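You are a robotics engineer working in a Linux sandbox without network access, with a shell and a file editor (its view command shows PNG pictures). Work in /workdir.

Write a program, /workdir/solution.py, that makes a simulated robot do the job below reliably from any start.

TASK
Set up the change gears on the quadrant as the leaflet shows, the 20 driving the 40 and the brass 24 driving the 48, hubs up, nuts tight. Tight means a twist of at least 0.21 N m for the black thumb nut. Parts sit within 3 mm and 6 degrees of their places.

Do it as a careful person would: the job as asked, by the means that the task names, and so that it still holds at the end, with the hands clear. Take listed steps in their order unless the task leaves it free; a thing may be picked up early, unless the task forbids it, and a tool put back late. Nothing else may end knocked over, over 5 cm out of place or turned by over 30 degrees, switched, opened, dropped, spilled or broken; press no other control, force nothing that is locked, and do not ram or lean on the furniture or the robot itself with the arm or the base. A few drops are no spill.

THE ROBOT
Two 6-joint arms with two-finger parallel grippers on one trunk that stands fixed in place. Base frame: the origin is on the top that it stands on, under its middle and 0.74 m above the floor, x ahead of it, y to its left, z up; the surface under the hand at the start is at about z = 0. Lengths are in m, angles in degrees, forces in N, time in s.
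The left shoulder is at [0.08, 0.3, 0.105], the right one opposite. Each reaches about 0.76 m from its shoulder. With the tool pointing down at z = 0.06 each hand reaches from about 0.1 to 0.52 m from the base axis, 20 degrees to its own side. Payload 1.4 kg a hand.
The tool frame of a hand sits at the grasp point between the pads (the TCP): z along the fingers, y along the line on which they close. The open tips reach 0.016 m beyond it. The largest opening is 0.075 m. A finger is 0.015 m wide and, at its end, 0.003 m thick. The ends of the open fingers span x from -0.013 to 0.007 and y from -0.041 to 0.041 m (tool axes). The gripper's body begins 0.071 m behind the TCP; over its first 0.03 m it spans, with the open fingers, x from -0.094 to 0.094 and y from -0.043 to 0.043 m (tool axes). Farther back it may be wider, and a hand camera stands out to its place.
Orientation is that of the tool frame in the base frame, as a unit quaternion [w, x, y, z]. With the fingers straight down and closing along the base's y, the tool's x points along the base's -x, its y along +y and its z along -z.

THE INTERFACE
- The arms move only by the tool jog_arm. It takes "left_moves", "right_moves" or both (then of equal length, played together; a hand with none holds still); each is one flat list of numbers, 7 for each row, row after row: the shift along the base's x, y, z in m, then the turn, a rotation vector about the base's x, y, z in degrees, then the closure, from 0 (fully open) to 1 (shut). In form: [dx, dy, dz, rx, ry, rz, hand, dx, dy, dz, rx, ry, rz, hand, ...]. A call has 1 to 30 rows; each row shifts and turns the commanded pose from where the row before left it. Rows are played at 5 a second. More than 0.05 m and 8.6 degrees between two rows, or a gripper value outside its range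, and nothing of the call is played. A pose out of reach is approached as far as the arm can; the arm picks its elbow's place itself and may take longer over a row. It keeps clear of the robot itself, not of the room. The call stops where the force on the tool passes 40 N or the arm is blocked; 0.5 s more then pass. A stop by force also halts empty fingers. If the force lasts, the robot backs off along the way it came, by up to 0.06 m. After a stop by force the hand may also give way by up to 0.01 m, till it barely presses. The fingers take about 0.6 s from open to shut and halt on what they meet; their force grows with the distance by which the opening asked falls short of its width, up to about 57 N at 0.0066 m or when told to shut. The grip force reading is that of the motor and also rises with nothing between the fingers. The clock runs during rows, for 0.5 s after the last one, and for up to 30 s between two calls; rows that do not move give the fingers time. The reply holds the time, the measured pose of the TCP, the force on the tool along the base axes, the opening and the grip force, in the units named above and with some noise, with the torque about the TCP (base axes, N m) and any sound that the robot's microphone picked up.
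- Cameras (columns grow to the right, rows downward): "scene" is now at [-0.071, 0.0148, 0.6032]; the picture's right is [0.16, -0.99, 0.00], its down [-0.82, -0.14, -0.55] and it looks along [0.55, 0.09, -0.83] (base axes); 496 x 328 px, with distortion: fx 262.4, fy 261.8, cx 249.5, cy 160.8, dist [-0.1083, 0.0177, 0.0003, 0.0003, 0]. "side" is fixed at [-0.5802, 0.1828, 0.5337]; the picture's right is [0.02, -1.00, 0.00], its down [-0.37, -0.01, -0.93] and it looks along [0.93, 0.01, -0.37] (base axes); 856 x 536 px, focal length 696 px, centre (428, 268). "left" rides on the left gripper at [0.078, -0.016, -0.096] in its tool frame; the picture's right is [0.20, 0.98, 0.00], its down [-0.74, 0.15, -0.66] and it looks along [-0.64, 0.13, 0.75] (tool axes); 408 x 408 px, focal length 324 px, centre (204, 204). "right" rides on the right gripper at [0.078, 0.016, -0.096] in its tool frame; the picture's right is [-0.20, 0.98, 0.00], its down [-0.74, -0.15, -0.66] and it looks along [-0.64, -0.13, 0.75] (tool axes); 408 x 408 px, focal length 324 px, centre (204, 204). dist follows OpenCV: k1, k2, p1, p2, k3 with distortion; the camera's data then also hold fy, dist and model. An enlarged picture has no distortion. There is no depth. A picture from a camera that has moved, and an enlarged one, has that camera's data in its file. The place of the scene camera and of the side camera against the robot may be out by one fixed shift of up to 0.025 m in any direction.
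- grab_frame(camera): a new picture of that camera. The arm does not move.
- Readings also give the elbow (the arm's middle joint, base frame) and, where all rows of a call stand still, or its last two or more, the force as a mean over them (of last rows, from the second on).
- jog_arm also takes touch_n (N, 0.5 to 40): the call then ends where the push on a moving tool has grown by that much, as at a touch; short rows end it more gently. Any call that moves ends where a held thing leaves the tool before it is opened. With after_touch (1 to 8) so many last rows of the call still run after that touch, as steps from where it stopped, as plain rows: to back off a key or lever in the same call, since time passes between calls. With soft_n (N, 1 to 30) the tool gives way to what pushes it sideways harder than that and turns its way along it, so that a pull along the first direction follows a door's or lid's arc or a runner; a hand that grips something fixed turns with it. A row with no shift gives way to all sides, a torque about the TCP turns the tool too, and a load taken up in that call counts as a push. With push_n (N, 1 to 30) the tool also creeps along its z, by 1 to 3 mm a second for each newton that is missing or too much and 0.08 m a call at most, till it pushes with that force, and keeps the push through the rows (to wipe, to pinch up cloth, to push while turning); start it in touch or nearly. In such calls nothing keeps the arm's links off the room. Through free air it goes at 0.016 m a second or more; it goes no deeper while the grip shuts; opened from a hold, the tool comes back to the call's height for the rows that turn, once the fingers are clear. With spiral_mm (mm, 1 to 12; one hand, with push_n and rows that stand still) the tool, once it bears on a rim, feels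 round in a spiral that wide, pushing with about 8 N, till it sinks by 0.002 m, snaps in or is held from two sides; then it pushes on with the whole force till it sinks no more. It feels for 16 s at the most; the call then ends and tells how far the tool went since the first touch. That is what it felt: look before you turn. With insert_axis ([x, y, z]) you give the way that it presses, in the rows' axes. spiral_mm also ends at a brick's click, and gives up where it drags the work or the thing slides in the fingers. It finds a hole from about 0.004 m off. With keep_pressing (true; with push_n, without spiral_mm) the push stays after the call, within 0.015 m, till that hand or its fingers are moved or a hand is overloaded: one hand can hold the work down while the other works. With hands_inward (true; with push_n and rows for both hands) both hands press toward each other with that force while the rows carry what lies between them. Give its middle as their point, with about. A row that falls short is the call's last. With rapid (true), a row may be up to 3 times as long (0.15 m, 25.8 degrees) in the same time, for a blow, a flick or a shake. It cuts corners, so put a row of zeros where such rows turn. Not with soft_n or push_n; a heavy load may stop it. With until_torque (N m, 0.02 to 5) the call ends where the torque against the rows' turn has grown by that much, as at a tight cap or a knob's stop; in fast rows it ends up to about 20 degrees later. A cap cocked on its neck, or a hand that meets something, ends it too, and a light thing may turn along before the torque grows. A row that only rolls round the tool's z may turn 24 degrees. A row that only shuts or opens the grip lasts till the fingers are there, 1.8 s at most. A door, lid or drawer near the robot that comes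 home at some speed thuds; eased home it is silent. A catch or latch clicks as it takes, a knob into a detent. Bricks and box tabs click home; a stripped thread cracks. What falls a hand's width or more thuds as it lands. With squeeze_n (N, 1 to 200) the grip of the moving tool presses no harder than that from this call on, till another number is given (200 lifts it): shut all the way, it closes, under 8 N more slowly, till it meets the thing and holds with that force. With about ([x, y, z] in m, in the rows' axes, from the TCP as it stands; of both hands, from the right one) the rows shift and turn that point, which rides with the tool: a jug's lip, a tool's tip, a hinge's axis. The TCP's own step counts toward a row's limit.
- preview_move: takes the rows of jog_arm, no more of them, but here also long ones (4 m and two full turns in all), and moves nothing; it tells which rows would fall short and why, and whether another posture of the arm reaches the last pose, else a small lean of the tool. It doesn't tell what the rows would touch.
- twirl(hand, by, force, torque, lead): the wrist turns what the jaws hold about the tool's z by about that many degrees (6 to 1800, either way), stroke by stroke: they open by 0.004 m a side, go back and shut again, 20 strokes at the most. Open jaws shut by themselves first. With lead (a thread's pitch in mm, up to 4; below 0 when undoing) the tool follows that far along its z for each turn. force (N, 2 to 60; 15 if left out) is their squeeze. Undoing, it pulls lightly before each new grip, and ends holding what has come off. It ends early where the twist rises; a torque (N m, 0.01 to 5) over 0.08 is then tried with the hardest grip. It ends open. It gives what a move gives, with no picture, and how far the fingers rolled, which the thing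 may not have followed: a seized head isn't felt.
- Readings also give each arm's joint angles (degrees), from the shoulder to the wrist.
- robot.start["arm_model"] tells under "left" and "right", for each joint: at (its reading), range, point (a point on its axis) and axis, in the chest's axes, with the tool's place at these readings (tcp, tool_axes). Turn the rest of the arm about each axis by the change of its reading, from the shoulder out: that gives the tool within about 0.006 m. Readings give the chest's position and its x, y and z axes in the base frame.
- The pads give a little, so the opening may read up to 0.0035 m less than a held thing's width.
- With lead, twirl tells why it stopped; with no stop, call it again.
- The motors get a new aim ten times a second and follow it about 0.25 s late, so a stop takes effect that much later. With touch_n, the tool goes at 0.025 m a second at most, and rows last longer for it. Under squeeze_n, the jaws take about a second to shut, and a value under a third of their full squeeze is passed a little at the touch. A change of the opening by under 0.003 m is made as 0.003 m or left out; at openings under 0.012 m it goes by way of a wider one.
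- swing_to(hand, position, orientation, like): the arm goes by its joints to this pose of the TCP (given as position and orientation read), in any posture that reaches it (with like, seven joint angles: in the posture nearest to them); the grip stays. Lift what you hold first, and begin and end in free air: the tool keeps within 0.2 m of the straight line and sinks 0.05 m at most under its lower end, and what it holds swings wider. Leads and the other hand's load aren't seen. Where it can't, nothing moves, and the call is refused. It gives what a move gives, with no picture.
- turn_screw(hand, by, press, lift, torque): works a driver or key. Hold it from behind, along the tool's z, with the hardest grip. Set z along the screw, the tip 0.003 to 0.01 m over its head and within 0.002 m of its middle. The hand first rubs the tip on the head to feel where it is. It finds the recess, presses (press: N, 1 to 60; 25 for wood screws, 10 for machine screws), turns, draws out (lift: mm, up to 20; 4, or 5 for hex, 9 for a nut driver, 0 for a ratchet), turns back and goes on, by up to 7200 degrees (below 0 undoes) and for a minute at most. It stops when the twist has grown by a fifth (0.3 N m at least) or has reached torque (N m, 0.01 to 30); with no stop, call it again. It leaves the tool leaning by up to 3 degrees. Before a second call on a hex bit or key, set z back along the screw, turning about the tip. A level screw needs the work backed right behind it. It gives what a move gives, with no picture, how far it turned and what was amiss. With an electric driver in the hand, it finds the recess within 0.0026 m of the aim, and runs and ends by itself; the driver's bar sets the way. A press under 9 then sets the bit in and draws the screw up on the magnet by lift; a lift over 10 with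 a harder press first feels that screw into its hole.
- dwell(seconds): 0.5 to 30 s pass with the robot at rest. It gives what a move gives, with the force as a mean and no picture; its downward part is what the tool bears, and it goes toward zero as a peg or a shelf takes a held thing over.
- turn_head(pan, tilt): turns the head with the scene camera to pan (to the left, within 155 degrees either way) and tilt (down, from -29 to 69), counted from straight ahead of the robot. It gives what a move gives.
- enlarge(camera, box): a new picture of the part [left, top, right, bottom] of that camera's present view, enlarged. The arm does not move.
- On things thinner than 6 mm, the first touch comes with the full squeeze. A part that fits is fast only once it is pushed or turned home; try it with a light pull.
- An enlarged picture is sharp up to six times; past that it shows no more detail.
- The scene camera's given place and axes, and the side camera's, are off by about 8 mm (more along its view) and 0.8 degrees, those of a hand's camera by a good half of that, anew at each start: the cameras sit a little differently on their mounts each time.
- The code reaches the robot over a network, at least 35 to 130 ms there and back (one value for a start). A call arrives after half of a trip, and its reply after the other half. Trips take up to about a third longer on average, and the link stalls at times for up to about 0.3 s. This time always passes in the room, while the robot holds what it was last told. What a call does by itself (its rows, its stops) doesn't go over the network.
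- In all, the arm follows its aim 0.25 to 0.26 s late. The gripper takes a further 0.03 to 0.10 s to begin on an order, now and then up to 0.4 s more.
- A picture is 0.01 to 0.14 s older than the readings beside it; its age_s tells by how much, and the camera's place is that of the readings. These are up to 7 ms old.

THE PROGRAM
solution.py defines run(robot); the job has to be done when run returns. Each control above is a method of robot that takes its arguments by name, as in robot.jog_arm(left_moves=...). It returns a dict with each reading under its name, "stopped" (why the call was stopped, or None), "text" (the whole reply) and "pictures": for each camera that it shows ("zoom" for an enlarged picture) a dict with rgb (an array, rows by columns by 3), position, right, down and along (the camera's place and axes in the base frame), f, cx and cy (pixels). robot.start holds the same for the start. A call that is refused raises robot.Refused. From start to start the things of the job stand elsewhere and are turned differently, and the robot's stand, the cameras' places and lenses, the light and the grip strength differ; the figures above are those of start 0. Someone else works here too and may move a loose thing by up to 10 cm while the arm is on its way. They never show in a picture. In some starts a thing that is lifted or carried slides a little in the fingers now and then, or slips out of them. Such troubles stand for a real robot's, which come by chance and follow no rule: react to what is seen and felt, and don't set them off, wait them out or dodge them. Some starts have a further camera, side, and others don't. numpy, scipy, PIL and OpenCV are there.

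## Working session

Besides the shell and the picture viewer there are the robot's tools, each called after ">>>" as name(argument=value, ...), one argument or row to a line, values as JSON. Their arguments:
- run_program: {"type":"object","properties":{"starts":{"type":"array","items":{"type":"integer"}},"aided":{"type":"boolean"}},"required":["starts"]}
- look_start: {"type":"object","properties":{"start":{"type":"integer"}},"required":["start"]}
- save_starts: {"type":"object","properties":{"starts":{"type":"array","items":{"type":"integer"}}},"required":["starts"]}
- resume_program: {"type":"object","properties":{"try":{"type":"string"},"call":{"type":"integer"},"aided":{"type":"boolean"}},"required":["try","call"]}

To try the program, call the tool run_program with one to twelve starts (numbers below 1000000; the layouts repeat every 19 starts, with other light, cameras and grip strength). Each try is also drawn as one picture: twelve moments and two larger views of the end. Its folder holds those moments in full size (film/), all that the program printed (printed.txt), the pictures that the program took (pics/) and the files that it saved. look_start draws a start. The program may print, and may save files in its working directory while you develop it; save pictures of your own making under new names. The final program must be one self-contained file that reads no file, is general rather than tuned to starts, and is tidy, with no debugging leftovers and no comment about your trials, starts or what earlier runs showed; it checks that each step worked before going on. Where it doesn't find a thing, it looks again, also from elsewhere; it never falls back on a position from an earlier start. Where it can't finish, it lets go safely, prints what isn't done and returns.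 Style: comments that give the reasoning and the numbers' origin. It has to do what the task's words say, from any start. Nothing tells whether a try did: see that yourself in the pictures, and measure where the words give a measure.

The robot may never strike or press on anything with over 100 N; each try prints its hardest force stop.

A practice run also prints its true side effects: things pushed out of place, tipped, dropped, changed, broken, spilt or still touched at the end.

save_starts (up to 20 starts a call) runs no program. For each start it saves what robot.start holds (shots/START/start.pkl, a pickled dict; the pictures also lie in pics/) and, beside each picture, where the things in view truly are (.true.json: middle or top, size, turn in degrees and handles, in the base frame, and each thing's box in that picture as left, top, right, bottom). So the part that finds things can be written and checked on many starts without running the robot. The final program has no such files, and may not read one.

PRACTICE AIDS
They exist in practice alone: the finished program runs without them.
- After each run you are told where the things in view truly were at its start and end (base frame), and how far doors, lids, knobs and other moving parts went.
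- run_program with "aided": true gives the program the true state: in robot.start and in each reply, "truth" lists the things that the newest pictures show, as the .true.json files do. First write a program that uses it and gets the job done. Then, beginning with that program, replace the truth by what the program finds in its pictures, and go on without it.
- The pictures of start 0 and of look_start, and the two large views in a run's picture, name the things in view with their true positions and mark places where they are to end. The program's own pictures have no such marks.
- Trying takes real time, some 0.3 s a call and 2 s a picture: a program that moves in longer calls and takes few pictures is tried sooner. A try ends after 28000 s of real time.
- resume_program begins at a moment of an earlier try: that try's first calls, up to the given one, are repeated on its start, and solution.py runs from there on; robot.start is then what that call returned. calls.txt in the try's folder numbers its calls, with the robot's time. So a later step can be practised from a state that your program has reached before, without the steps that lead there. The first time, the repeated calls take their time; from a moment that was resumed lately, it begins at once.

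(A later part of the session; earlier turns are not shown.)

```bash
cd /workdir; cat src/g_hands.py
```

```text
# ---------------------------------------------------------------------------
# Picking parts up and putting them down
# ---------------------------------------------------------------------------

LIFT = 62.0  # takes a part and the fingers above all loose parts
GRASP_PITCHES = np.radians([8, 16, 25, 35, 44, 50])  # the far parts can only be reached with a leaning hand


def grasp_pose(part, yaw, pitch):
    """The more the hand leans, the nearer the part's axis comes to the lowest corner of the tips."""
    R, x = hand_axes(yaw, pitch), np.interp(pitch, [8 * DEG, 45 * DEG], [-2.5 if part.shape is NUT else -1, TIP_X])
    return pose(R, part.place + UP * (part.shape.grip_z + (TIP_X - x) * np.sin(pitch)) - R @ (x, 0, TIP_Z))


def above(T, height):
    return moved(T, UP * height)


def hook_pose(part, yaw, pitch):
    """The shut tips 4 mm deep in the part's bore, with the hand rolled so that its camera is off the table."""
    R = hand_axes(yaw, pitch) @ rot(100 * DEG * UP)
    return pose(R, part.place + UP * (part.shape.height - 4) - R @ (0, 0, TIP_Z - 2))


def drawn_back(T, height):
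    """Above T, and back along the fingers so far that the camera has the whole part in view."""
    return moved(T, height * (UP - 0.6 * T[:3, 2] * (1, 1, 0) / -T[2, 2]))


def lifted(T, height):
    """Straight above T; but an arm that is stretched out can only rise by drawing back."""
    return drawn_back(T, height) if T[2, 2] > -np.cos(40 * DEG) else above(T, height)


def locate_part(view, part, sigma, others=()):
    """Fits a part among others that stay put. A gear's teeth only tell its yaw to within a tooth."""
    teeth = part.shape.teeth
    turns = np.arange(-3, 3) * np.pi / 3 / teeth if teeth and not part.turned else (0.0,)
    view.others = others
    return locate(view, [Thing(part.shape, part.T, bool(teeth))], part.T, np.array(sigma), turns)


class Hands(Bench):

    def __init__(self, robot):
        super().__init__(robot)
        self.bad_grasps = []  # (arm, tool pose, cost) for grasps that did not work

    def reluctance(self, arm, T):
        """The cost of a grasp for being like those that did not work."""
        misses = [(offset(T, bad), cost) for other, bad, cost in self.bad_grasps if other is arm]
        return sum(cost for miss, cost in misses if np.linalg.norm(miss[:3]) < 25 and np.linalg.norm(miss[3:]) < 18 * DEG)

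    def awkwardness(self, arm, poses, obstacles, opening, held=None):
        """0 for poses with ample room in the joints and round the hand, infinite for impossible ones."""
        postures = [arm.posture(T) for T in poses]
        margin = min(joint_margin(q) for q in postures) / DEG
        if margin < 2.5:
            return np.inf
        balls = np.vstack([arm.balls(q, opening, held) for q in postures])
        bulky = balls[balls[:, 3] > 10]  # all but the fingers, which are meant to come near the table
        gap = min(obstacles.gaps(balls).min(), (bulky[:, 2] - bulky[:, 3]).min())
        if gap < 2:
            return np.inf
        return 0.4 * max(0, 7 - margin) + 0.5 * max(0, 12 - gap) + (postures[0][5] / (70 * DEG)) ** 2

    def grasps(self, arm, part, also=()):
        """Costs and tool poses for gripping the part, the cheapest first. also are further things in the way."""
        under = [thing for thing in (self.strip, *self.assembly())
                 if thing and part.place[2] > 10 and apart(thing.place, part.place) < (70 if thing is self.strip else 5)]
        obstacles = self.obstacles(arm, [part] + [thing for thing in under if thing.shape is not PLATE], also)
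        found = []
        for pitch, turn in itertools.product(GRASP_PITCHES, np.arange(-120, 121, 10) * DEG):
            yaw = arm.heading(part.place) + turn
            T = grasp_pose(part, yaw, pitch)
            cost = pitch / (12 * DEG) + self.reluctance(arm, T) + self.awkwardness(
                arm, [T, lifted(T, 25), lifted(T, LIFT), drawn_back(T, LIFT)], obstacles, part.shape.width + 14)
            if cost == np.inf:
                continue
            if part.shape is BUSH:  # more than 37 degrees from the hand's plane, the key meets a pad
                cost += 0.15 * max(0, abs(wrap(yaw - yaw_of(part.T), np.pi)) / DEG - 25) * part.turned
            # The part must not scrape along anything as it rises, nor be hidden from the camera beforehand.
            rim = circle(part.shape.radius - 1, 0)[::3, :4] * (1, 1, 1, 0)
            swept = np.vstack([rim + (*part.place + lifted(T, z)[:3, 3] - T[:3, 3], 0) for z in (10, 20, 40)])
            sight = np.linspace((*part.place + UP * part.shape.height, 5), (*(drawn_back(T, LIFT) @ arm.mount())[:3, 3], 0), 15)
            found.append((cost + 10 * (obstacles.gaps(swept).min() < 0) + 7 * (obstacles.gaps(sight).min() < 0), T))
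        return sorted(found, key=lambda pair: pair[0])

    # -- finding parts ------------------------------------------------------

    def missing(self):
        known = self.loose + self.assembly() + [arm.held for arm in (self.left, self.right) if arm.held]
        return [shape for shape, count in STOCK.items()
                if shape is not GEAR_32 and sum(thing.shape is shape for thing in known) < count]

    def search_bench(self, with_head=True):
        """Looks for the parts that are not accounted for: from the head, then with a hand round the quadrant."""
        arm = self.left
        if with_head and self.missing():
            self.park(arm)
            self.take_stock(self.head_view(*HEAD_TURNS[0]))
        for (x, y), turn in itertools.product([(30, -50), (0, 0), (-110, -60), (110, 0), (60, -130)], (0, -75, 75)):
            if not self.missing():
                return
            spot = apply(self.quadrant, (x, y, -COLLAR_Z))
            post = next(self.viewpoints(arm, spot, 270, [turn * DEG], (0, 8, 16, 25), 15), None)
            if post is not None:
                self.travel(arm, post)
                self.take_stock(arm.look(), afresh=False)
        for turn in HEAD_TURNS[1:]:
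            if self.missing():
                self.park(arm)
                self.take_stock(self.head_view(*turn), afresh=False)

    def examine(self, arm, part):
        """Measures the part from the hand. If it is gone, it is struck off the list."""
        wide = arm.look()
        for thing in self.assembly():
            wide.cover(thing.hulls())
        sight = (part.place - wide.eye) / np.linalg.norm(part.place - wide.eye)

        def aside(place):
            """The way from the part to the place, without its share along the line of sight."""
            return np.cross(sight, np.cross(place - part.place, sight))

        found = sightings(wide, part.shape, lambda place, give: np.linalg.norm(aside(place)) < 18 + give, part.place[2])
        if found and found[0][0] > 0.3:
            near = Thing(part.shape, moved(part.T, aside(found[0][1].place)))
            view = arm.look(around(near, 7))
            others = [thing for thing in self.assembly() + self.loose if thing is not part]
            for doubt in (3.5, 9):
                fit = locate_part(view, near, (doubt, doubt, doubt, 0.005, 0.005, 0.02), others)
                if fit.share > 0.33:
                    self.note_key(view, part, fit)
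                    if not part.surveyed:
                        part.T[:2, 3] = fit.T[:2, 3]
                    arm.true_up(view, pose(p=fit.T[:3, 3]), pose(p=part.place))
                    return
        self.loose.remove(part)
        self.take_stock(wide, afresh=False)
        raise Trouble(f"the {part.shape.name} is not where it was")

    @staticmethod
    def note_key(view, part, fit):
        if part.shape in (NUT, WASHER):
            return
        yaw = key_yaw(view, Thing(part.shape, fit.seeming), roughly=True)
        if yaw is not None or part.turned and part.shape.teeth:
            part.T, part.turned = upright(part.place, yaw_of(fit.T) if yaw is None else yaw), True

    # -- gripping -----------------------------------------------------------

    def take(self, arm, part, T, stock):
        """From above the part: grips it with the tool at T, and lifts it. stock is the list that it leaves."""
        shape = part.shape
        arm.line_to(lifted(T, 25), pace=15)
        arm.settle(lifted(T, 25), 1.5, 2)
        arm.line_to(T, pace=6)
        arm.settle(T, 1.0, 4)
        arm.set_fingers(0, squeeze_n=shape.squeeze)
        if not arm.grips(shape):
            arm.set_fingers(shape.width + 14)
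            arm.line_to(lifted(T, LIFT))
            raise Trouble(f"the fingers did not get hold of the {shape.name}")
        # The flat pads centre the part and set its axis parallel to them.
        grip = inv(arm.tool()) @ part.T
        grip = moved(grip, (0, -grip[1, 3], 0), np.cross(grip[:3, 2], grip[:3, 2] * (1, 0, 1)))
        arm.held = Thing(shape, grip, part.turned)
        stock.remove(part)
        arm.line_to(lifted(T, 20), pace=6)
        arm.line_to(lifted(T, LIFT))
        arm.settle(lifted(T, LIFT), 4, 2)
        self.check_grip(arm)

    def check_grip(self, arm):
        """Measures how the part sits between the fingers; it may have slid."""
        held = arm.held
        if arm.grips(held.shape):
            view = arm.look(around(arm.in_hand(), 6))
            view.T = arm.mount()
            for doubt, tilt, share in ((1.2, 1.5, 0.38), (4, 6, 0.3)):
                fit = locate_part(view, held, (doubt, 0.4 * doubt, doubt, 0.4 * DEG, tilt * DEG, 0.7 * DEG))
                if fit.share > share:
                    held.T = fit.T
                    return
        raise Trouble(f"the {held.shape.name} is not seen in the hand")

    def let_go(self, arm, rise):
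        """Opens the fingers a little and takes them straight up."""
        width, arm.held = arm.held.shape.width, None
        arm.set_fingers(width + 12)
        arm.line_to(above(arm.tool(), rise))

    # -- bringing parts nearer ----------------------------------------------

    def drag(self, part):
        """Draws a part that is too far to be gripped 60 mm nearer, by its bore."""
        arm = self.left
        obstacles = self.obstacles(arm, [part])
        options = []
        for pitch, turn in itertools.product(np.radians([45, 50, 55, 60]), np.radians([0, -10, 10, -20, 20])):
            yaw = arm.heading(part.place) + turn
            way = -60 * np.array([np.cos(yaw), np.sin(yaw), 0])
            T = hook_pose(part, yaw, pitch)
            room = obstacles.gaps(np.array([(*part.place + way * k / 3, part.shape.radius) for k in (1, 2, 3)])).min()
            cost = self.awkwardness(arm, [T, above(T, 12), drawn_back(T, LIFT), moved(T, way)], obstacles, 0)
            options.append((cost + pitch / (10 * DEG) + abs(turn) + max(0, 10 - room), yaw, pitch, way))
        cost, yaw, pitch, way = min(options, key=lambda option: option[0])
        if cost == np.inf or part.shape is BUSH:  # a bush would topple
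            raise Trouble(f"neither hand can get at the {part.shape.name}")
        arm.set_fingers(0, squeeze_n=10)
        self.travel(arm, drawn_back(hook_pose(part, yaw, pitch), LIFT))
        self.examine(arm, part)
        T = hook_pose(part, yaw, pitch)
        arm.line_to(above(T, 12))
        arm.settle(above(T, 12), 1.5, 3)
        arm.press_down(16)
        # Aiming low keeps the soft arm bearing on the bore's rim with a few newtons.
        arm.line_to(moved(arm.tool(), -15 * UP), moved(arm.tool(), way - 15 * UP), pace=4)
        part.T, part.surveyed = moved(part.T, (arm.tool()[:3, 3] - T[:3, 3]) * (1, 1, 0)), False
        arm.line_to(drawn_back(arm.tool(), LIFT))

    def free_spots(self, arm, origin, key=None):
        """Costs and poses for the held part, on free cloth where the left hand can grip it from any side."""
        shape, found = arm.held.shape, []
        obstacles = self.obstacles(arm)
        crowd = Obstacles(self.finished() + self.furniture + self.loose + self.robot_things([]) + [self.strip] * bool(self.strip))
        for radius, heading in itertools.product(range(230, 411, 20), np.arange(-80, 60, 5) * DEG):
            spot = self.left.origin * (1, 1, 0) + radius * np.array([np.cos(heading), np.sin(heading), 0])
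            room = crowd.gaps(np.array([[*spot, shape.radius]])).min()
            # Nearer to the robot's front than 200 mm, its guard stops some hand poses.
            if room > 18 and spot[0] > 200 and self.on_table(spot, shape.radius + 40):
                found.append((0.1 * max(0, 50 - room) + apart(spot, origin) / 150 + ((radius - 320) / 80) ** 2, spot))
        options = []
        for cost, spot in sorted(found, key=lambda pair: pair[0]):
            for yaw in np.arange(0, 360, 20) * DEG:
                T = upright(spot, yaw) @ inv(arm.held.T)
                extra = self.awkwardness(arm, [T, above(T, 25), above(T, LIFT)], obstacles, shape.width + 12)
                if extra < np.inf:
                    options.append((cost + extra + (0 if key is None else 2 * abs(wrap(yaw - key))), upright(spot, yaw)))
            if len(options) > 60:
                break
        return sorted(options, key=lambda pair: pair[0])

    def put_down(self, arm, key=None):
        """Stands the held part on a free spot. Returns it."""
        spots = self.free_spots(arm, arm.in_hand().place, key)
        if not spots:
            raise Trouble(f"there is no free spot for the {arm.held.shape.name}")
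        spot = spots[0][1]
        self.travel(arm, above(spot @ inv(arm.held.T), LIFT))
        try:
            self.check_grip(arm)
        except Trouble:  # a part that cannot be seen is still set down by touch
            if not arm.grips(arm.held.shape):
                raise
        T = spot @ inv(arm.held.T)
        arm.line_to(above(T, LIFT - 6))
        arm.settle(above(T, LIFT - 6), 3, 2)
        arm.line_to(above(T, 45))
        if arm.press_down(45 + 12) > 12 + 7:
            arm.line_to(above(T, LIFT))
            self.loose.append(Thing(UNKNOWN, spot))
            raise Trouble("something is in the way on the table")
        part = arm.in_hand()
        part.T = upright(part.place * (1, 1, 0), yaw_of(part.T))
        self.loose.append(part)
        self.let_go(arm, LIFT)
        return part
```

```bash
cd /workdir; cat src/h_job.py
```

```text
# ---------------------------------------------------------------------------
# The job
# ---------------------------------------------------------------------------

# The leaflet's steps 2 to 8. Stud A is 60 mm from the middle stud B (20 + 40 teeth), and C 72 mm (24 + 48).
STEPS = ([(BUSH, stud) for stud in "ABC"]
         + [(GEAR_20, "A"), (SPACER, "C"), (GEAR_40, "B"), (SPACER, "A"), (GEAR_24, "B"), (GEAR_48, "C")]
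         + [(WASHER, stud) for stud in "ABC"] + [(NUT, stud) for stud in "ABC"])
SEATS = [0.0, 4.0, 24.0, 44.0, 49.0]  # heights above the collar, from the bush up to the nut
DRIVERS = {GEAR_40: GEAR_20, GEAR_48: GEAR_24}
SEATED = 2.5  # a picture gives a part's height to about 1 mm
HOVER = STUD_TOP + 12
THREAD_PITCH = 1.25  # M8
TIGHT = 0.21  # N m
NUT_OPENING = 46.0  # leaves 9 mm on either side while the hand swings back round a nut
ATTEMPTS = 7


class Job(Hands):

    def __init__(self, robot):
        super().__init__(robot)
        self.done = 0  # how many of the steps are finished
        self.keys_seen = set()  # the studs on which the bush's key has been measured
        self.lost = None  # a part that has left the hand, where it last was
        self.idle_twists = []  # what the wrist's friction alone reads as, from strokes on a free nut

    def stud_pose(self, stud, height, yaw):
        return upright(apply(self.quadrant, STUDS[stud]) + UP * height, yaw)

    def finished(self):
        """The assembly as it will be."""
        return quadrant_things(self.quadrant) + [
            Thing(shape, self.stud_pose(stud, SEATS[level], 0))
            for stud in STUDS for level, shape in enumerate(shape for shape, at in STEPS if at == stud)]

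    def key(self, shape, stud):
        """The yaw that the part needs on the stud, or None if any will do."""
        if shape is BUSH:  # its key has to face the robot, or the hand's camera could not measure it later
            return self.left.heading(apply(self.quadrant, STUDS[stud])) + np.pi
        return None if shape in (WASHER, NUT) else yaw_of(self.stacks[stud][0].T)

    def neighbours(self, stud):
        """The obstacles for work on a stud: everything but itself and its parts."""
        own = apply(self.quadrant, STUDS[stud])
        return self.obstacles(self.left, [t for t in self.assembly() if t.shape is not PLATE and apart(t.place, own) < 5])

    def sweep(self, grip, stud, height):
        """A nut's yaws along the widest clockwise stroke that the hand can make when it holds it like grip."""
        arm, hand, obstacles = self.left, inv(grip), self.neighbours(stud)
        place = self.stud_pose(stud, height, 0)[:3, 3]
        yaws = arm.heading(place) - np.arctan2(-hand[0, 1], hand[1, 1]) + np.arange(91, -92, -7) * DEG
        costs = [self.awkwardness(arm, [upright(place, yaw) @ hand], obstacles, NUT_OPENING) for yaw in yaws]
        return yaws[largest_patch(np.isfinite(costs))]

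    def seating(self, held, stud):
        """The cost and the yaw of the best way to put the held part on the stud."""
        arm, key = self.left, self.key(held.shape, stud)
        if held.shape is NUT:  # far from the middle of the pads, a nut rolls out of them when it is turned
            yaws = self.sweep(held.T, stud, HOVER)
            return (6 - len(yaws) / 4.5, yaws[0]) if len(yaws) > 12 and held.T[2, 2] < -np.cos(21 * DEG) else (np.inf, 0.0)
        obstacles, options = self.neighbours(stud), []
        leeway = 180 if key is None or not held.turned else 75 if held.shape is BUSH else 0
        for turn in np.arange(-leeway, leeway + 1, 15) * DEG:
            yaw = (key or 0.0) + turn
            poses = [self.stud_pose(stud, z, yaw) @ inv(held.T) for z in (SEATS[len(self.stacks[stud])], HOVER)]
            cost = self.awkwardness(arm, poses, obstacles, held.shape.width + 12)
            options.append((cost + turn ** 2 * held.turned, yaw))
        return min(options)

    def plan(self, part, stud, inertia=0.0):
        """The arm and the grasp for the part, and whether it can go on the stud from that grasp.

        inertia is the cost of turning the hand by a radian from where it is.
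        """
        def grasps_of(arm):
            return sorted([(cost + inertia * np.linalg.norm(offset(arm.tool(), T)[3:]), T)
                           for cost, T in self.grasps(arm, part)], key=lambda pair: pair[0])

        grasps = grasps_of(self.left)
        best = (np.inf, None)
        for cost, T in grasps:
            if stud and cost < best[0] and T[2, 2] < -np.cos(27 * DEG):
                cost += self.seating(Thing(part.shape, inv(T) @ part.T, part.turned), stud)[0]
                best = min(best, (cost, T), key=lambda pair: pair[0])
        if best[0] < (np.inf if part.relays > 1 else 9 + inertia):
            return self.left, best[1], True
        options = [(cost, self.left, T) for cost, T in grasps[:1]]
        if not options or options[0][0] > 7 + inertia:
            options += [(cost + 3, self.right, T) for cost, T in grasps_of(self.right)[:1]]
        return (*min(options, key=lambda option: option[0], default=(0, None, None))[1:], False)

    def pick(self, part, stud):
        """Picks the part up, for the stud if it can. Returns the arm, and whether it could."""
        arm, T, direct = self.plan(part, stud)
        if arm is None:
            self.drag(part)
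            arm, T, direct = self.plan(part, stud)
        if arm is None:
            raise Trouble(f"the {part.shape.name} is still out of reach")
        if arm is self.right:
            self.park(self.left)
            if not arm.calibrated:
                self.calibrate(arm)
        arm.set_fingers(part.shape.width + 14)
        keyed = stud and self.key(part.shape, stud) is not None
        try:
            for looks in range(5):
                self.travel(arm, drawn_back(T, LIFT))
                self.examine(arm, part)
                if keyed and looks == 0 and (direct or part.shape is BUSH):
                    self.find_key(arm, part)
                    stud = stud if part.turned else None
                T, direct = self.vetted_plan(arm, part, stud, 1 + 2 * looks)
                miss = offset(arm.tool(), drawn_back(T, LIFT))
                if np.linalg.norm(miss[:3]) < 20 and np.linalg.norm(miss[3:]) < 13 * DEG:
                    self.take(arm, part, T, self.loose)
                    return arm, direct and (part.turned or not keyed)
            raise Trouble(f"no steady grasp was found for the {part.shape.name}")
        except Trouble:
            self.bad_grasps.append((arm, T, 2.0))
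            raise

    def vetted_plan(self, arm, part, stud, inertia):
        """The plan for an arm that is over the part, among the grasps that the robot's guard allows."""
        while True:
            planned, T, direct = self.plan(part, stud, inertia)
            if planned is not arm:
                raise Trouble(f"the {part.shape.name} needs the other hand")
            if not arm.guarded(drawn_back(T, LIFT), T):
                return T, direct
            self.bad_grasps.append((arm, T, np.inf))

    def find_key(self, arm, part):
        """Looks from other sides until the key or keyway is known."""
        for turn in np.radians([105, -105, 60, -60, 0] if part.shape is BUSH else [60, -60, 0, 105, -105]):
            post = next(self.viewpoints(arm, part.place + 15 * UP, 195, [turn], (0, 10, 20), 10), None)
            if post is not None and not part.turned:
                self.travel(arm, post)
                self.examine(arm, part)

    def relay(self, arm, part, key=None):
        """Stands the held part nearer and turned towards key; or turned round, if its own key was not seen."""
        if key is not None and not part.turned:
            key = yaw_of(part.T) + np.pi
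        self.put_down(arm, key).relays = part.relays + 1
        if arm is self.right:
            self.park(arm)

    def fetch(self, shape, stud):
        """Ends with such a part in the left hand, held so that it can go on the stud."""
        while True:
            parts = [part for part in self.loose if part.shape is shape]
            if not parts:
                raise Trouble(f"no {shape.name} was found")
            part = min(parts, key=lambda part: (-part.relays, apart(part.place, self.quadrant[:3, 3])))
            if part.relays > 3:
                raise Trouble(f"the {shape.name} cannot be turned the right way")
            arm, direct = self.pick(part, stud)
            if direct:
                return
            self.relay(arm, part, self.key(shape, stud))

    # -- looking at the assembly --------------------------------------------

    def inspect(self, stud):
        """Measures the stud's key and its last part.

        Returns by how much that part is above its seat, or None if it is not on the stud.
        """
        arm, stack = self.left, self.stacks[stud]
        bush, part, seat = stack[0], stack[-1], SEATS[len(stack) - 1]
        arm.set_fingers(FULL_OPENING)
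        # The camera is behind the hand, so it faces the key when the hand points the opposite way.
        facing = wrap(yaw_of(bush.T) + np.pi - arm.heading(bush.place)) if len(stack) < 3 else 0.0
        turns = sorted(np.arange(-105, 106, 35) * DEG, key=lambda turn: abs(wrap(turn - facing)) + 0.3 * abs(turn))
        excess, clear_views = None, 0
        for heights in ([part.place[2] - COLLAR_Z], np.arange(seat, STUD_TOP, 10)):
            guesses = [Thing(part.shape, self.stud_pose(stud, height, yaw_of(part.T))) for height in heights]
            for turn in turns[:1] + turns[2::2] + turns[1::2]:
                view = self.close_up(stud, turn, guesses)
                if view is None:
                    continue
                clear_views += 1
                others = [thing for thing in self.assembly() if thing is not part]
                fit = max([locate_part(view, guess, (0.6, 0.6, 5, 0.01, 0.01, 0.02), others) for guess in guesses],
                          key=lambda fit: fit.share)
                if fit.share > 0.3:
                    excess = fit.T[2, 3] - COLLAR_Z - seat
                    yaw = yaw_of((fit if part.shape.teeth else part).T)
                    part.T = self.stud_pose(stud, seat + excess * (excess > SEATED), yaw)
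                    part.turned = bool(part.shape.teeth)
                    if len(stack) > 2 or self.measure_key(view, stud):
                        return excess
            if excess is not None:  # the key was not seen, so it is taken to be where it last was
                return excess
        if clear_views < 4:
            raise Trouble(f"stud {stud} could not be made out")
        return None

    def close_up(self, stud, turn, guesses):
        """An enlarged view of the stud and the guesses for its last part, trued up on the rest of the assembly."""
        arm, stack = self.left, self.stacks[stud]
        post = next(self.viewpoints(arm, stack[0].place + 28 * UP, 205, [turn], (20, 12, 30), 12), None)
        if post is None:
            return None
        self.travel(arm, post)
        view, T, fit = self.sight_assembly(arm, 3, 0.7 * DEG, stud, guesses, without=stack[-1])
        if fit.share < ASSEMBLY_SHARE:
            return None
        arm.true_up(view, fit.T, T)
        return arm.look(np.vstack([around(thing, 5) for thing in (stack[0], *guesses)]))

    def measure_key(self, view, stud):
        """Returns whether the view shows the key of the stud's bush."""
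        bush, *rest = self.stacks[stud]
        others = [thing for thing in self.assembly() if thing is not bush]
        fit = locate_part(view, bush, (0.5, 0.5, 0.5, 0.005, 0.005, 0.02), others)
        yaw = key_yaw(view, Thing(BUSH, fit.seeming), rest)
        if yaw is not None:
            bush.T = upright(bush.place, yaw)
            self.keys_seen.add(stud)
        return yaw is not None

    def share_in_view(self, arm, T):
        """How much of the assembly the camera would see past the held part with the tool at T."""
        view = View(self.robot.start["pictures"][arm.side], T @ arm.mount())
        view.cover([apply(T, hull) for hull in arm.finger_hulls()] + arm.in_hand(T).hulls())
        return view.shows(view.pixels(visible_edges(self.assembly(), view.eye)[:, :3])).mean()

    def take_aim(self, arm, stud, T):
        """Brings the tool to T, and trues the arm up on the stud while it bears its load."""
        obstacles = self.obstacles(arm)
        stops = [T]
        if self.share_in_view(arm, T) < 0.3:  # a large gear hides the quadrant, so it stops beside it first
            beside = [moved(T, np.cross(T[:3, 1], UP) * x + T[:3, 1] * y) for x in (0, -40, 40) for y in (-110, -80, 80, 110)]
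            beside = [P for P in beside if self.awkwardness(arm, [P], obstacles, arm.opening, arm.held) < 5]
            stops = sorted(beside, key=lambda P: -self.share_in_view(arm, P))[:1] + stops
        doubts, seen = (3.5, 0.8 * DEG), False
        arm.trim = np.eye(4)
        for stop in stops:
            self.travel(arm, stop)
            arm.settle(stop, 3, 2)
            self.check_grip(arm)
            view, frame, fit = self.sight_assembly(arm, *doubts, stud, [arm.in_hand()])
            if fit.share > ASSEMBLY_SHARE:
                arm.true_up(view, fit.T, frame)
                doubts, seen = (1.0, 0.2 * DEG), True
        if not seen:
            raise Trouble(f"stud {stud} was not seen from the hand")

    # -- mounting -----------------------------------------------------------

    def meshing_yaw(self, shape, stud, yaw):
        """The yaw nearest to the given one at which a gap of the gear faces a tooth of its driver."""
        driver = next(thing for thing in self.assembly() if thing.shape is DRIVERS[shape])
        line = np.arctan2(*(self.stud_pose(stud, 0, 0)[:3, 3] - driver.place)[1::-1])
        phase = driver.shape.teeth * (yaw_of(driver.T) - line) + shape.teeth * (yaw - line - np.pi) - np.pi
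        return yaw - wrap(phase) / shape.teeth

    def held_height(self):
        return self.left.in_hand().place[2] - COLLAR_Z

    def hover(self, stud):
        """Brings the held part to 5 mm above where it meets the stud. Returns its yaw."""
        arm = self.left
        cost, yaw = self.seating(arm.held, stud)
        if cost < np.inf:
            self.take_aim(arm, stud, self.stud_pose(stud, HOVER, yaw) @ inv(arm.held.T))
        if cost == np.inf or self.seating(arm.held, stud)[0] == np.inf:
            raise Trouble(f"the {arm.held.shape.name} sits too badly in the hand")
        # Washers and nuts first meet the thread, the other parts the shoulder or the bush's top.
        for level in [STUD_TOP] if arm.held.shape in (WASHER, NUT) else [STUD_TOP, SHOULDER_Z]:
            T = self.stud_pose(stud, level + 5, yaw) @ inv(arm.held.T)
            arm.line_to(T, pace=6)
            arm.settle(T, 1.0, 4)
        return yaw

    def mount(self, stud):
        """Slides the held part down the stud, and lets go when it is home."""
        arm, stack = self.left, self.stacks[stud]
        shape, seat = arm.held.shape, SEATS[len(stack)]
        keyed = self.key(shape, stud) is not None

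        def slide_to(level):
            # The finger tips stand out below a washer, so that it falls the last few millimetres.
            for attempt in range(8):
                arm.press_down(self.held_height() - level + 1)
                if self.held_height() < level + (4.5 if shape is WASHER else 1.8):
                    return
                arm.wiggle(arm.in_hand().place, 1 + 0.3 * attempt, (3 + attempt) * DEG * keyed)
            raise Trouble(f"the {shape.name} sticks on stud {stud}")

        yaw = self.hover(stud)
        if shape in DRIVERS:
            slide_to(seat + TEETH_TOP + 2.5)
            arm.turn_about(arm.in_hand().place, self.meshing_yaw(shape, stud, yaw) - yaw)
        slide_to(seat)
        stack.append(Thing(shape, self.stud_pose(stud, seat, yaw_of(arm.in_hand().T)), bool(shape.teeth)))
        self.let_go(arm, max(15, STUD_TOP + 8 - seat - shape.grip_z))

    def take_off(self, stud):
        """Lifts the stud's last part off again."""
        arm, part = self.left, self.stacks[stud][-1]
        grasps = self.grasps(arm, part)
        if not grasps:
            raise Trouble(f"the hand cannot get at the {part.shape.name} on stud {stud}")
        part.turned = False
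        if part.shape is BUSH:
            self.keys_seen.discard(stud)
        arm.set_fingers(part.shape.width + 14)
        self.travel(arm, lifted(grasps[0][1], LIFT))
        self.take(arm, part, grasps[0][1], self.stacks[stud])

    # -- the nuts -----------------------------------------------------------

    def stroke(self, grip, stud, height, yaws, **options):
        """Turns the hand about the stud through the yaws. Returns the height to which that takes a nut."""
        arm = self.left
        heights = np.maximum(height + THREAD_PITCH * (yaws - yaws[0]) / (2 * np.pi), SEATS[-1])
        arm.play([arm.posture(self.stud_pose(stud, z, yaw) @ inv(grip)) for z, yaw in zip(heights[1:], yaws[1:])], **options)
        if not arm.reply["stopped"]:
            self.idle_twists.append(arm.twist())
        return heights[-1]

    def start_nut(self, stud):
        """Sets the held nut on the thread and turns it, and lets go when a light pull shows that it has caught."""
        arm = self.left
        for _ in range(3):
            self.hover(stud)
            # On the thread the nut stands 3.5 mm below the stud's top. If it rests on the top, turning helps it in.
            for radius in (1.5, 2.5, 3.5):
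                arm.press_down(12)
                if self.held_height() < STUD_TOP - 1:
                    break
                arm.wiggle(arm.in_hand().place, radius, 0)
            # Aiming 2 mm low keeps the nut bearing on the thread.
            self.stroke(arm.held.T, stud, self.held_height() - 2, self.sweep(arm.held.T, stud, HOVER))
            caught = self.held_height()
            # 15 mm take up the arm's slack and pull with about 5 N.
            arm.line_to(above(arm.tool(), 15), pace=4)
            if self.held_height() < caught + 3 and arm.grips(NUT):
                self.stacks[stud].append(Thing(NUT, self.stud_pose(stud, caught, 0)))
                arm.held = None
                arm.line_to(above(arm.tool(), -10), pace=4)
                arm.set_fingers(NUT_OPENING)
                arm.line_to(above(arm.tool(), 25))
                return
            arm.line_to(above(arm.tool(), HOVER - self.held_height()), pace=6)
        raise Trouble(f"the nut does not take the thread of stud {stud}")

    def screw_down(self, stud):
        """Runs the stud's nut down stroke by stroke, and tightens it."""
        arm, nut = self.left, self.stacks[stud][-1]
        height = max(nut.place[2] - COLLAR_Z, SEATS[-1])
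        grips = [inv(grasp_pose(Thing(NUT, np.eye(4)), 0, pitch)) for pitch in GRASP_PITCHES[:2]]
        grip, yaws = max([(grip, self.sweep(grip, stud, height + 2)) for grip in grips], key=lambda pair: len(pair[1]))

        def tool_at(yaw):
            return self.stud_pose(stud, height, yaw) @ inv(grip)

        def regrip(yaw):
            arm.set_fingers(NUT_OPENING)
            now = yaws.mean() + wrap(yaw_of(arm.tool() @ grip) - yaws.mean())
            arm.play([arm.posture(tool_at(a)) for a in np.linspace(now, yaw, 2 + int(abs(yaw - now) / 0.26))[1:]], rapid=True)
            arm.settle(tool_at(yaw), 1.5, 2)
            arm.set_fingers(0, squeeze_n=200)
            if not arm.grips(NUT):
                raise Trouble(f"the fingers missed the nut on stud {stud}")

        arm.set_fingers(NUT_OPENING)
        self.travel(arm, above(tool_at(yaws[0]), 22))
        arm.settle(above(tool_at(yaws[0]), 22), 1.5, 2)
        arm.line_to(tool_at(yaws[0]), pace=6)
        # The thread is about six turns long. The strokes go on for up to ten.
        for _ in range(int(10 * 2 * np.pi / np.ptp(yaws))):
            regrip(yaws[0])
            height = self.stroke(grip, stud, height, yaws, until_torque=0.15)
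            nut.T = self.stud_pose(stud, height, 0)
            if arm.reply["stopped"]:
                regrip(yaws.mean() + 25 * DEG)
                if self.tighten(nut):
                    arm.set_fingers(NUT_OPENING)
                    arm.line_to(above(arm.tool(), 25))
                    return
        raise Trouble(f"the nut on stud {stud} does not get tight")

    def tighten(self, nut):
        """Turns on in small steps while reading the twist. Returns whether the nut is tight."""
        arm, friction, best = self.left, np.median(self.idle_twists), 0.0
        # A seated nut takes about 0.1 N m more with each step, and the fingers slip near 0.55 N m.
        for _ in range(12):
            arm.turn_about(nut.place, -4 * DEG)
            twists = [arm.twist()]
            for _ in range(2):
                arm.read(self.robot.dwell(seconds=0.5))
                twists.append(arm.twist())
            best = max(best, np.mean(twists) - friction)
            if best > 1.6 * TIGHT:
                break
        # The mean of three readings is good to about 0.03 N m.
        return best > TIGHT + 0.06

    # -- the whole job ------------------------------------------------------

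    def clear_way(self, shape):
        """Moves parts away that the hand could not get at once the large gears are on."""
        for part in list(self.loose):
            if part.shape in STOCK and part.shape not in (shape, GEAR_32) and apart(part.place, self.quadrant[:3, 3]) < 200:
                now, later = ([cost for cost, _ in self.grasps(self.left, part, also)] for also in ([], self.finished()))
                if now and min(later, default=np.inf) > max(6, now[0] + 2):
                    self.relay(self.pick(part, None)[0], part)

    def step(self, shape, stud, level):
        """Puts one part on. It takes up from wherever an earlier attempt has ended."""
        if len(self.stacks[stud]) == level:
            if shape in DRIVERS:
                self.clear_way(shape)
            if level in (1, 2):  # a bush spins freely, so it may have been turned since
                self.inspect(stud)
            self.fetch(shape, stud)
            (self.start_nut if shape is NUT else self.mount)(stud)
        excess = self.inspect(stud)
        if shape is NUT and excess is not None:
            self.screw_down(stud)
            excess = self.inspect(stud)
        if excess is None:
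            self.stacks[stud].pop()
            raise Trouble(f"the {shape.name} is not on stud {stud}")
        if excess > SEATED or stud not in self.keys_seen:
            if shape is not NUT:
                self.take_off(stud)
            raise Trouble(f"the {shape.name} did not sit right on stud {stud}")

    def free_hand(self, arm):
        """Gets a hand up and empty, whatever it was doing."""
        if arm.held:
            arm.set_fingers(0)
            if not arm.grips(arm.held.shape):
                self.lost, arm.held = arm.in_hand(), None
        if not arm.held:
            arm.set_fingers(min(FULL_OPENING, max(arm.opening, SPACER.width) + 14))
        T = arm.tool()
        rise = (COLLAR_Z + HOVER + 20 if self.stud_under(T[:3, 3]) else LIFT + 10) - T[2, 3]
        if rise > 0:
            arm.line_to(lifted(T, rise), pace=6)
        if arm.held:
            self.put_down(arm)

    def stud_under(self, place):
        return next((stud for stud in STUDS if apart(place, apply(self.quadrant, STUDS[stud])) < 20), None)

    def recover(self):
        """Frees the hands, and finds every part again."""
        shape, stud = STEPS[self.done]
        self.free_hand(self.left)
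        if self.right.sights:
            self.free_hand(self.right)
            self.park(self.right)
        if not self.left.calibrated:
            return
        self.search_bench()
        lost, self.lost = self.lost, None
        # A part that fell while it was over its stud may have stayed on it. The step then checks that.
        if lost and lost.shape is shape and shape in self.missing() and self.stud_under(lost.place) == stud:
            self.stacks[stud].append(Thing(shape, self.stud_pose(stud, SEATS[len(self.stacks[stud])], yaw_of(lost.T))))

    def insist(self, action, *arguments):
        for attempt in range(ATTEMPTS):
            try:
                if attempt:
                    self.recover()
                return action(*arguments)
            except (Trouble, self.robot.Refused) as trouble:
                print(f"Trouble: {trouble}")
        raise Trouble(f"{ATTEMPTS} attempts at one step failed")

    def work(self):
        self.get_bearings()
        self.insist(self.calibrate, self.left)
        self.insist(self.search_bench, False)
        for shape, stud in STEPS:
            self.insist(self.step, shape, stud, len(self.stacks[stud]))
            self.done += 1

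    def withdraw(self):
        for arm in (self.left, self.right):
            if arm.sights:
                self.free_hand(arm)
                self.park(arm)


def run(robot):
    job = Job(robot)
    for action in (job.work, job.withdraw):
        try:
            action()
        except (Trouble, robot.Refused) as trouble:
            print(f"Stopped: {trouble}")
    left = [f"{shape.name} on stud {stud}" for shape, stud in STEPS[job.done:]]
    print("Not done: " + ", ".join(left) if left else "The change gears are set up and the nuts are tight.")
```

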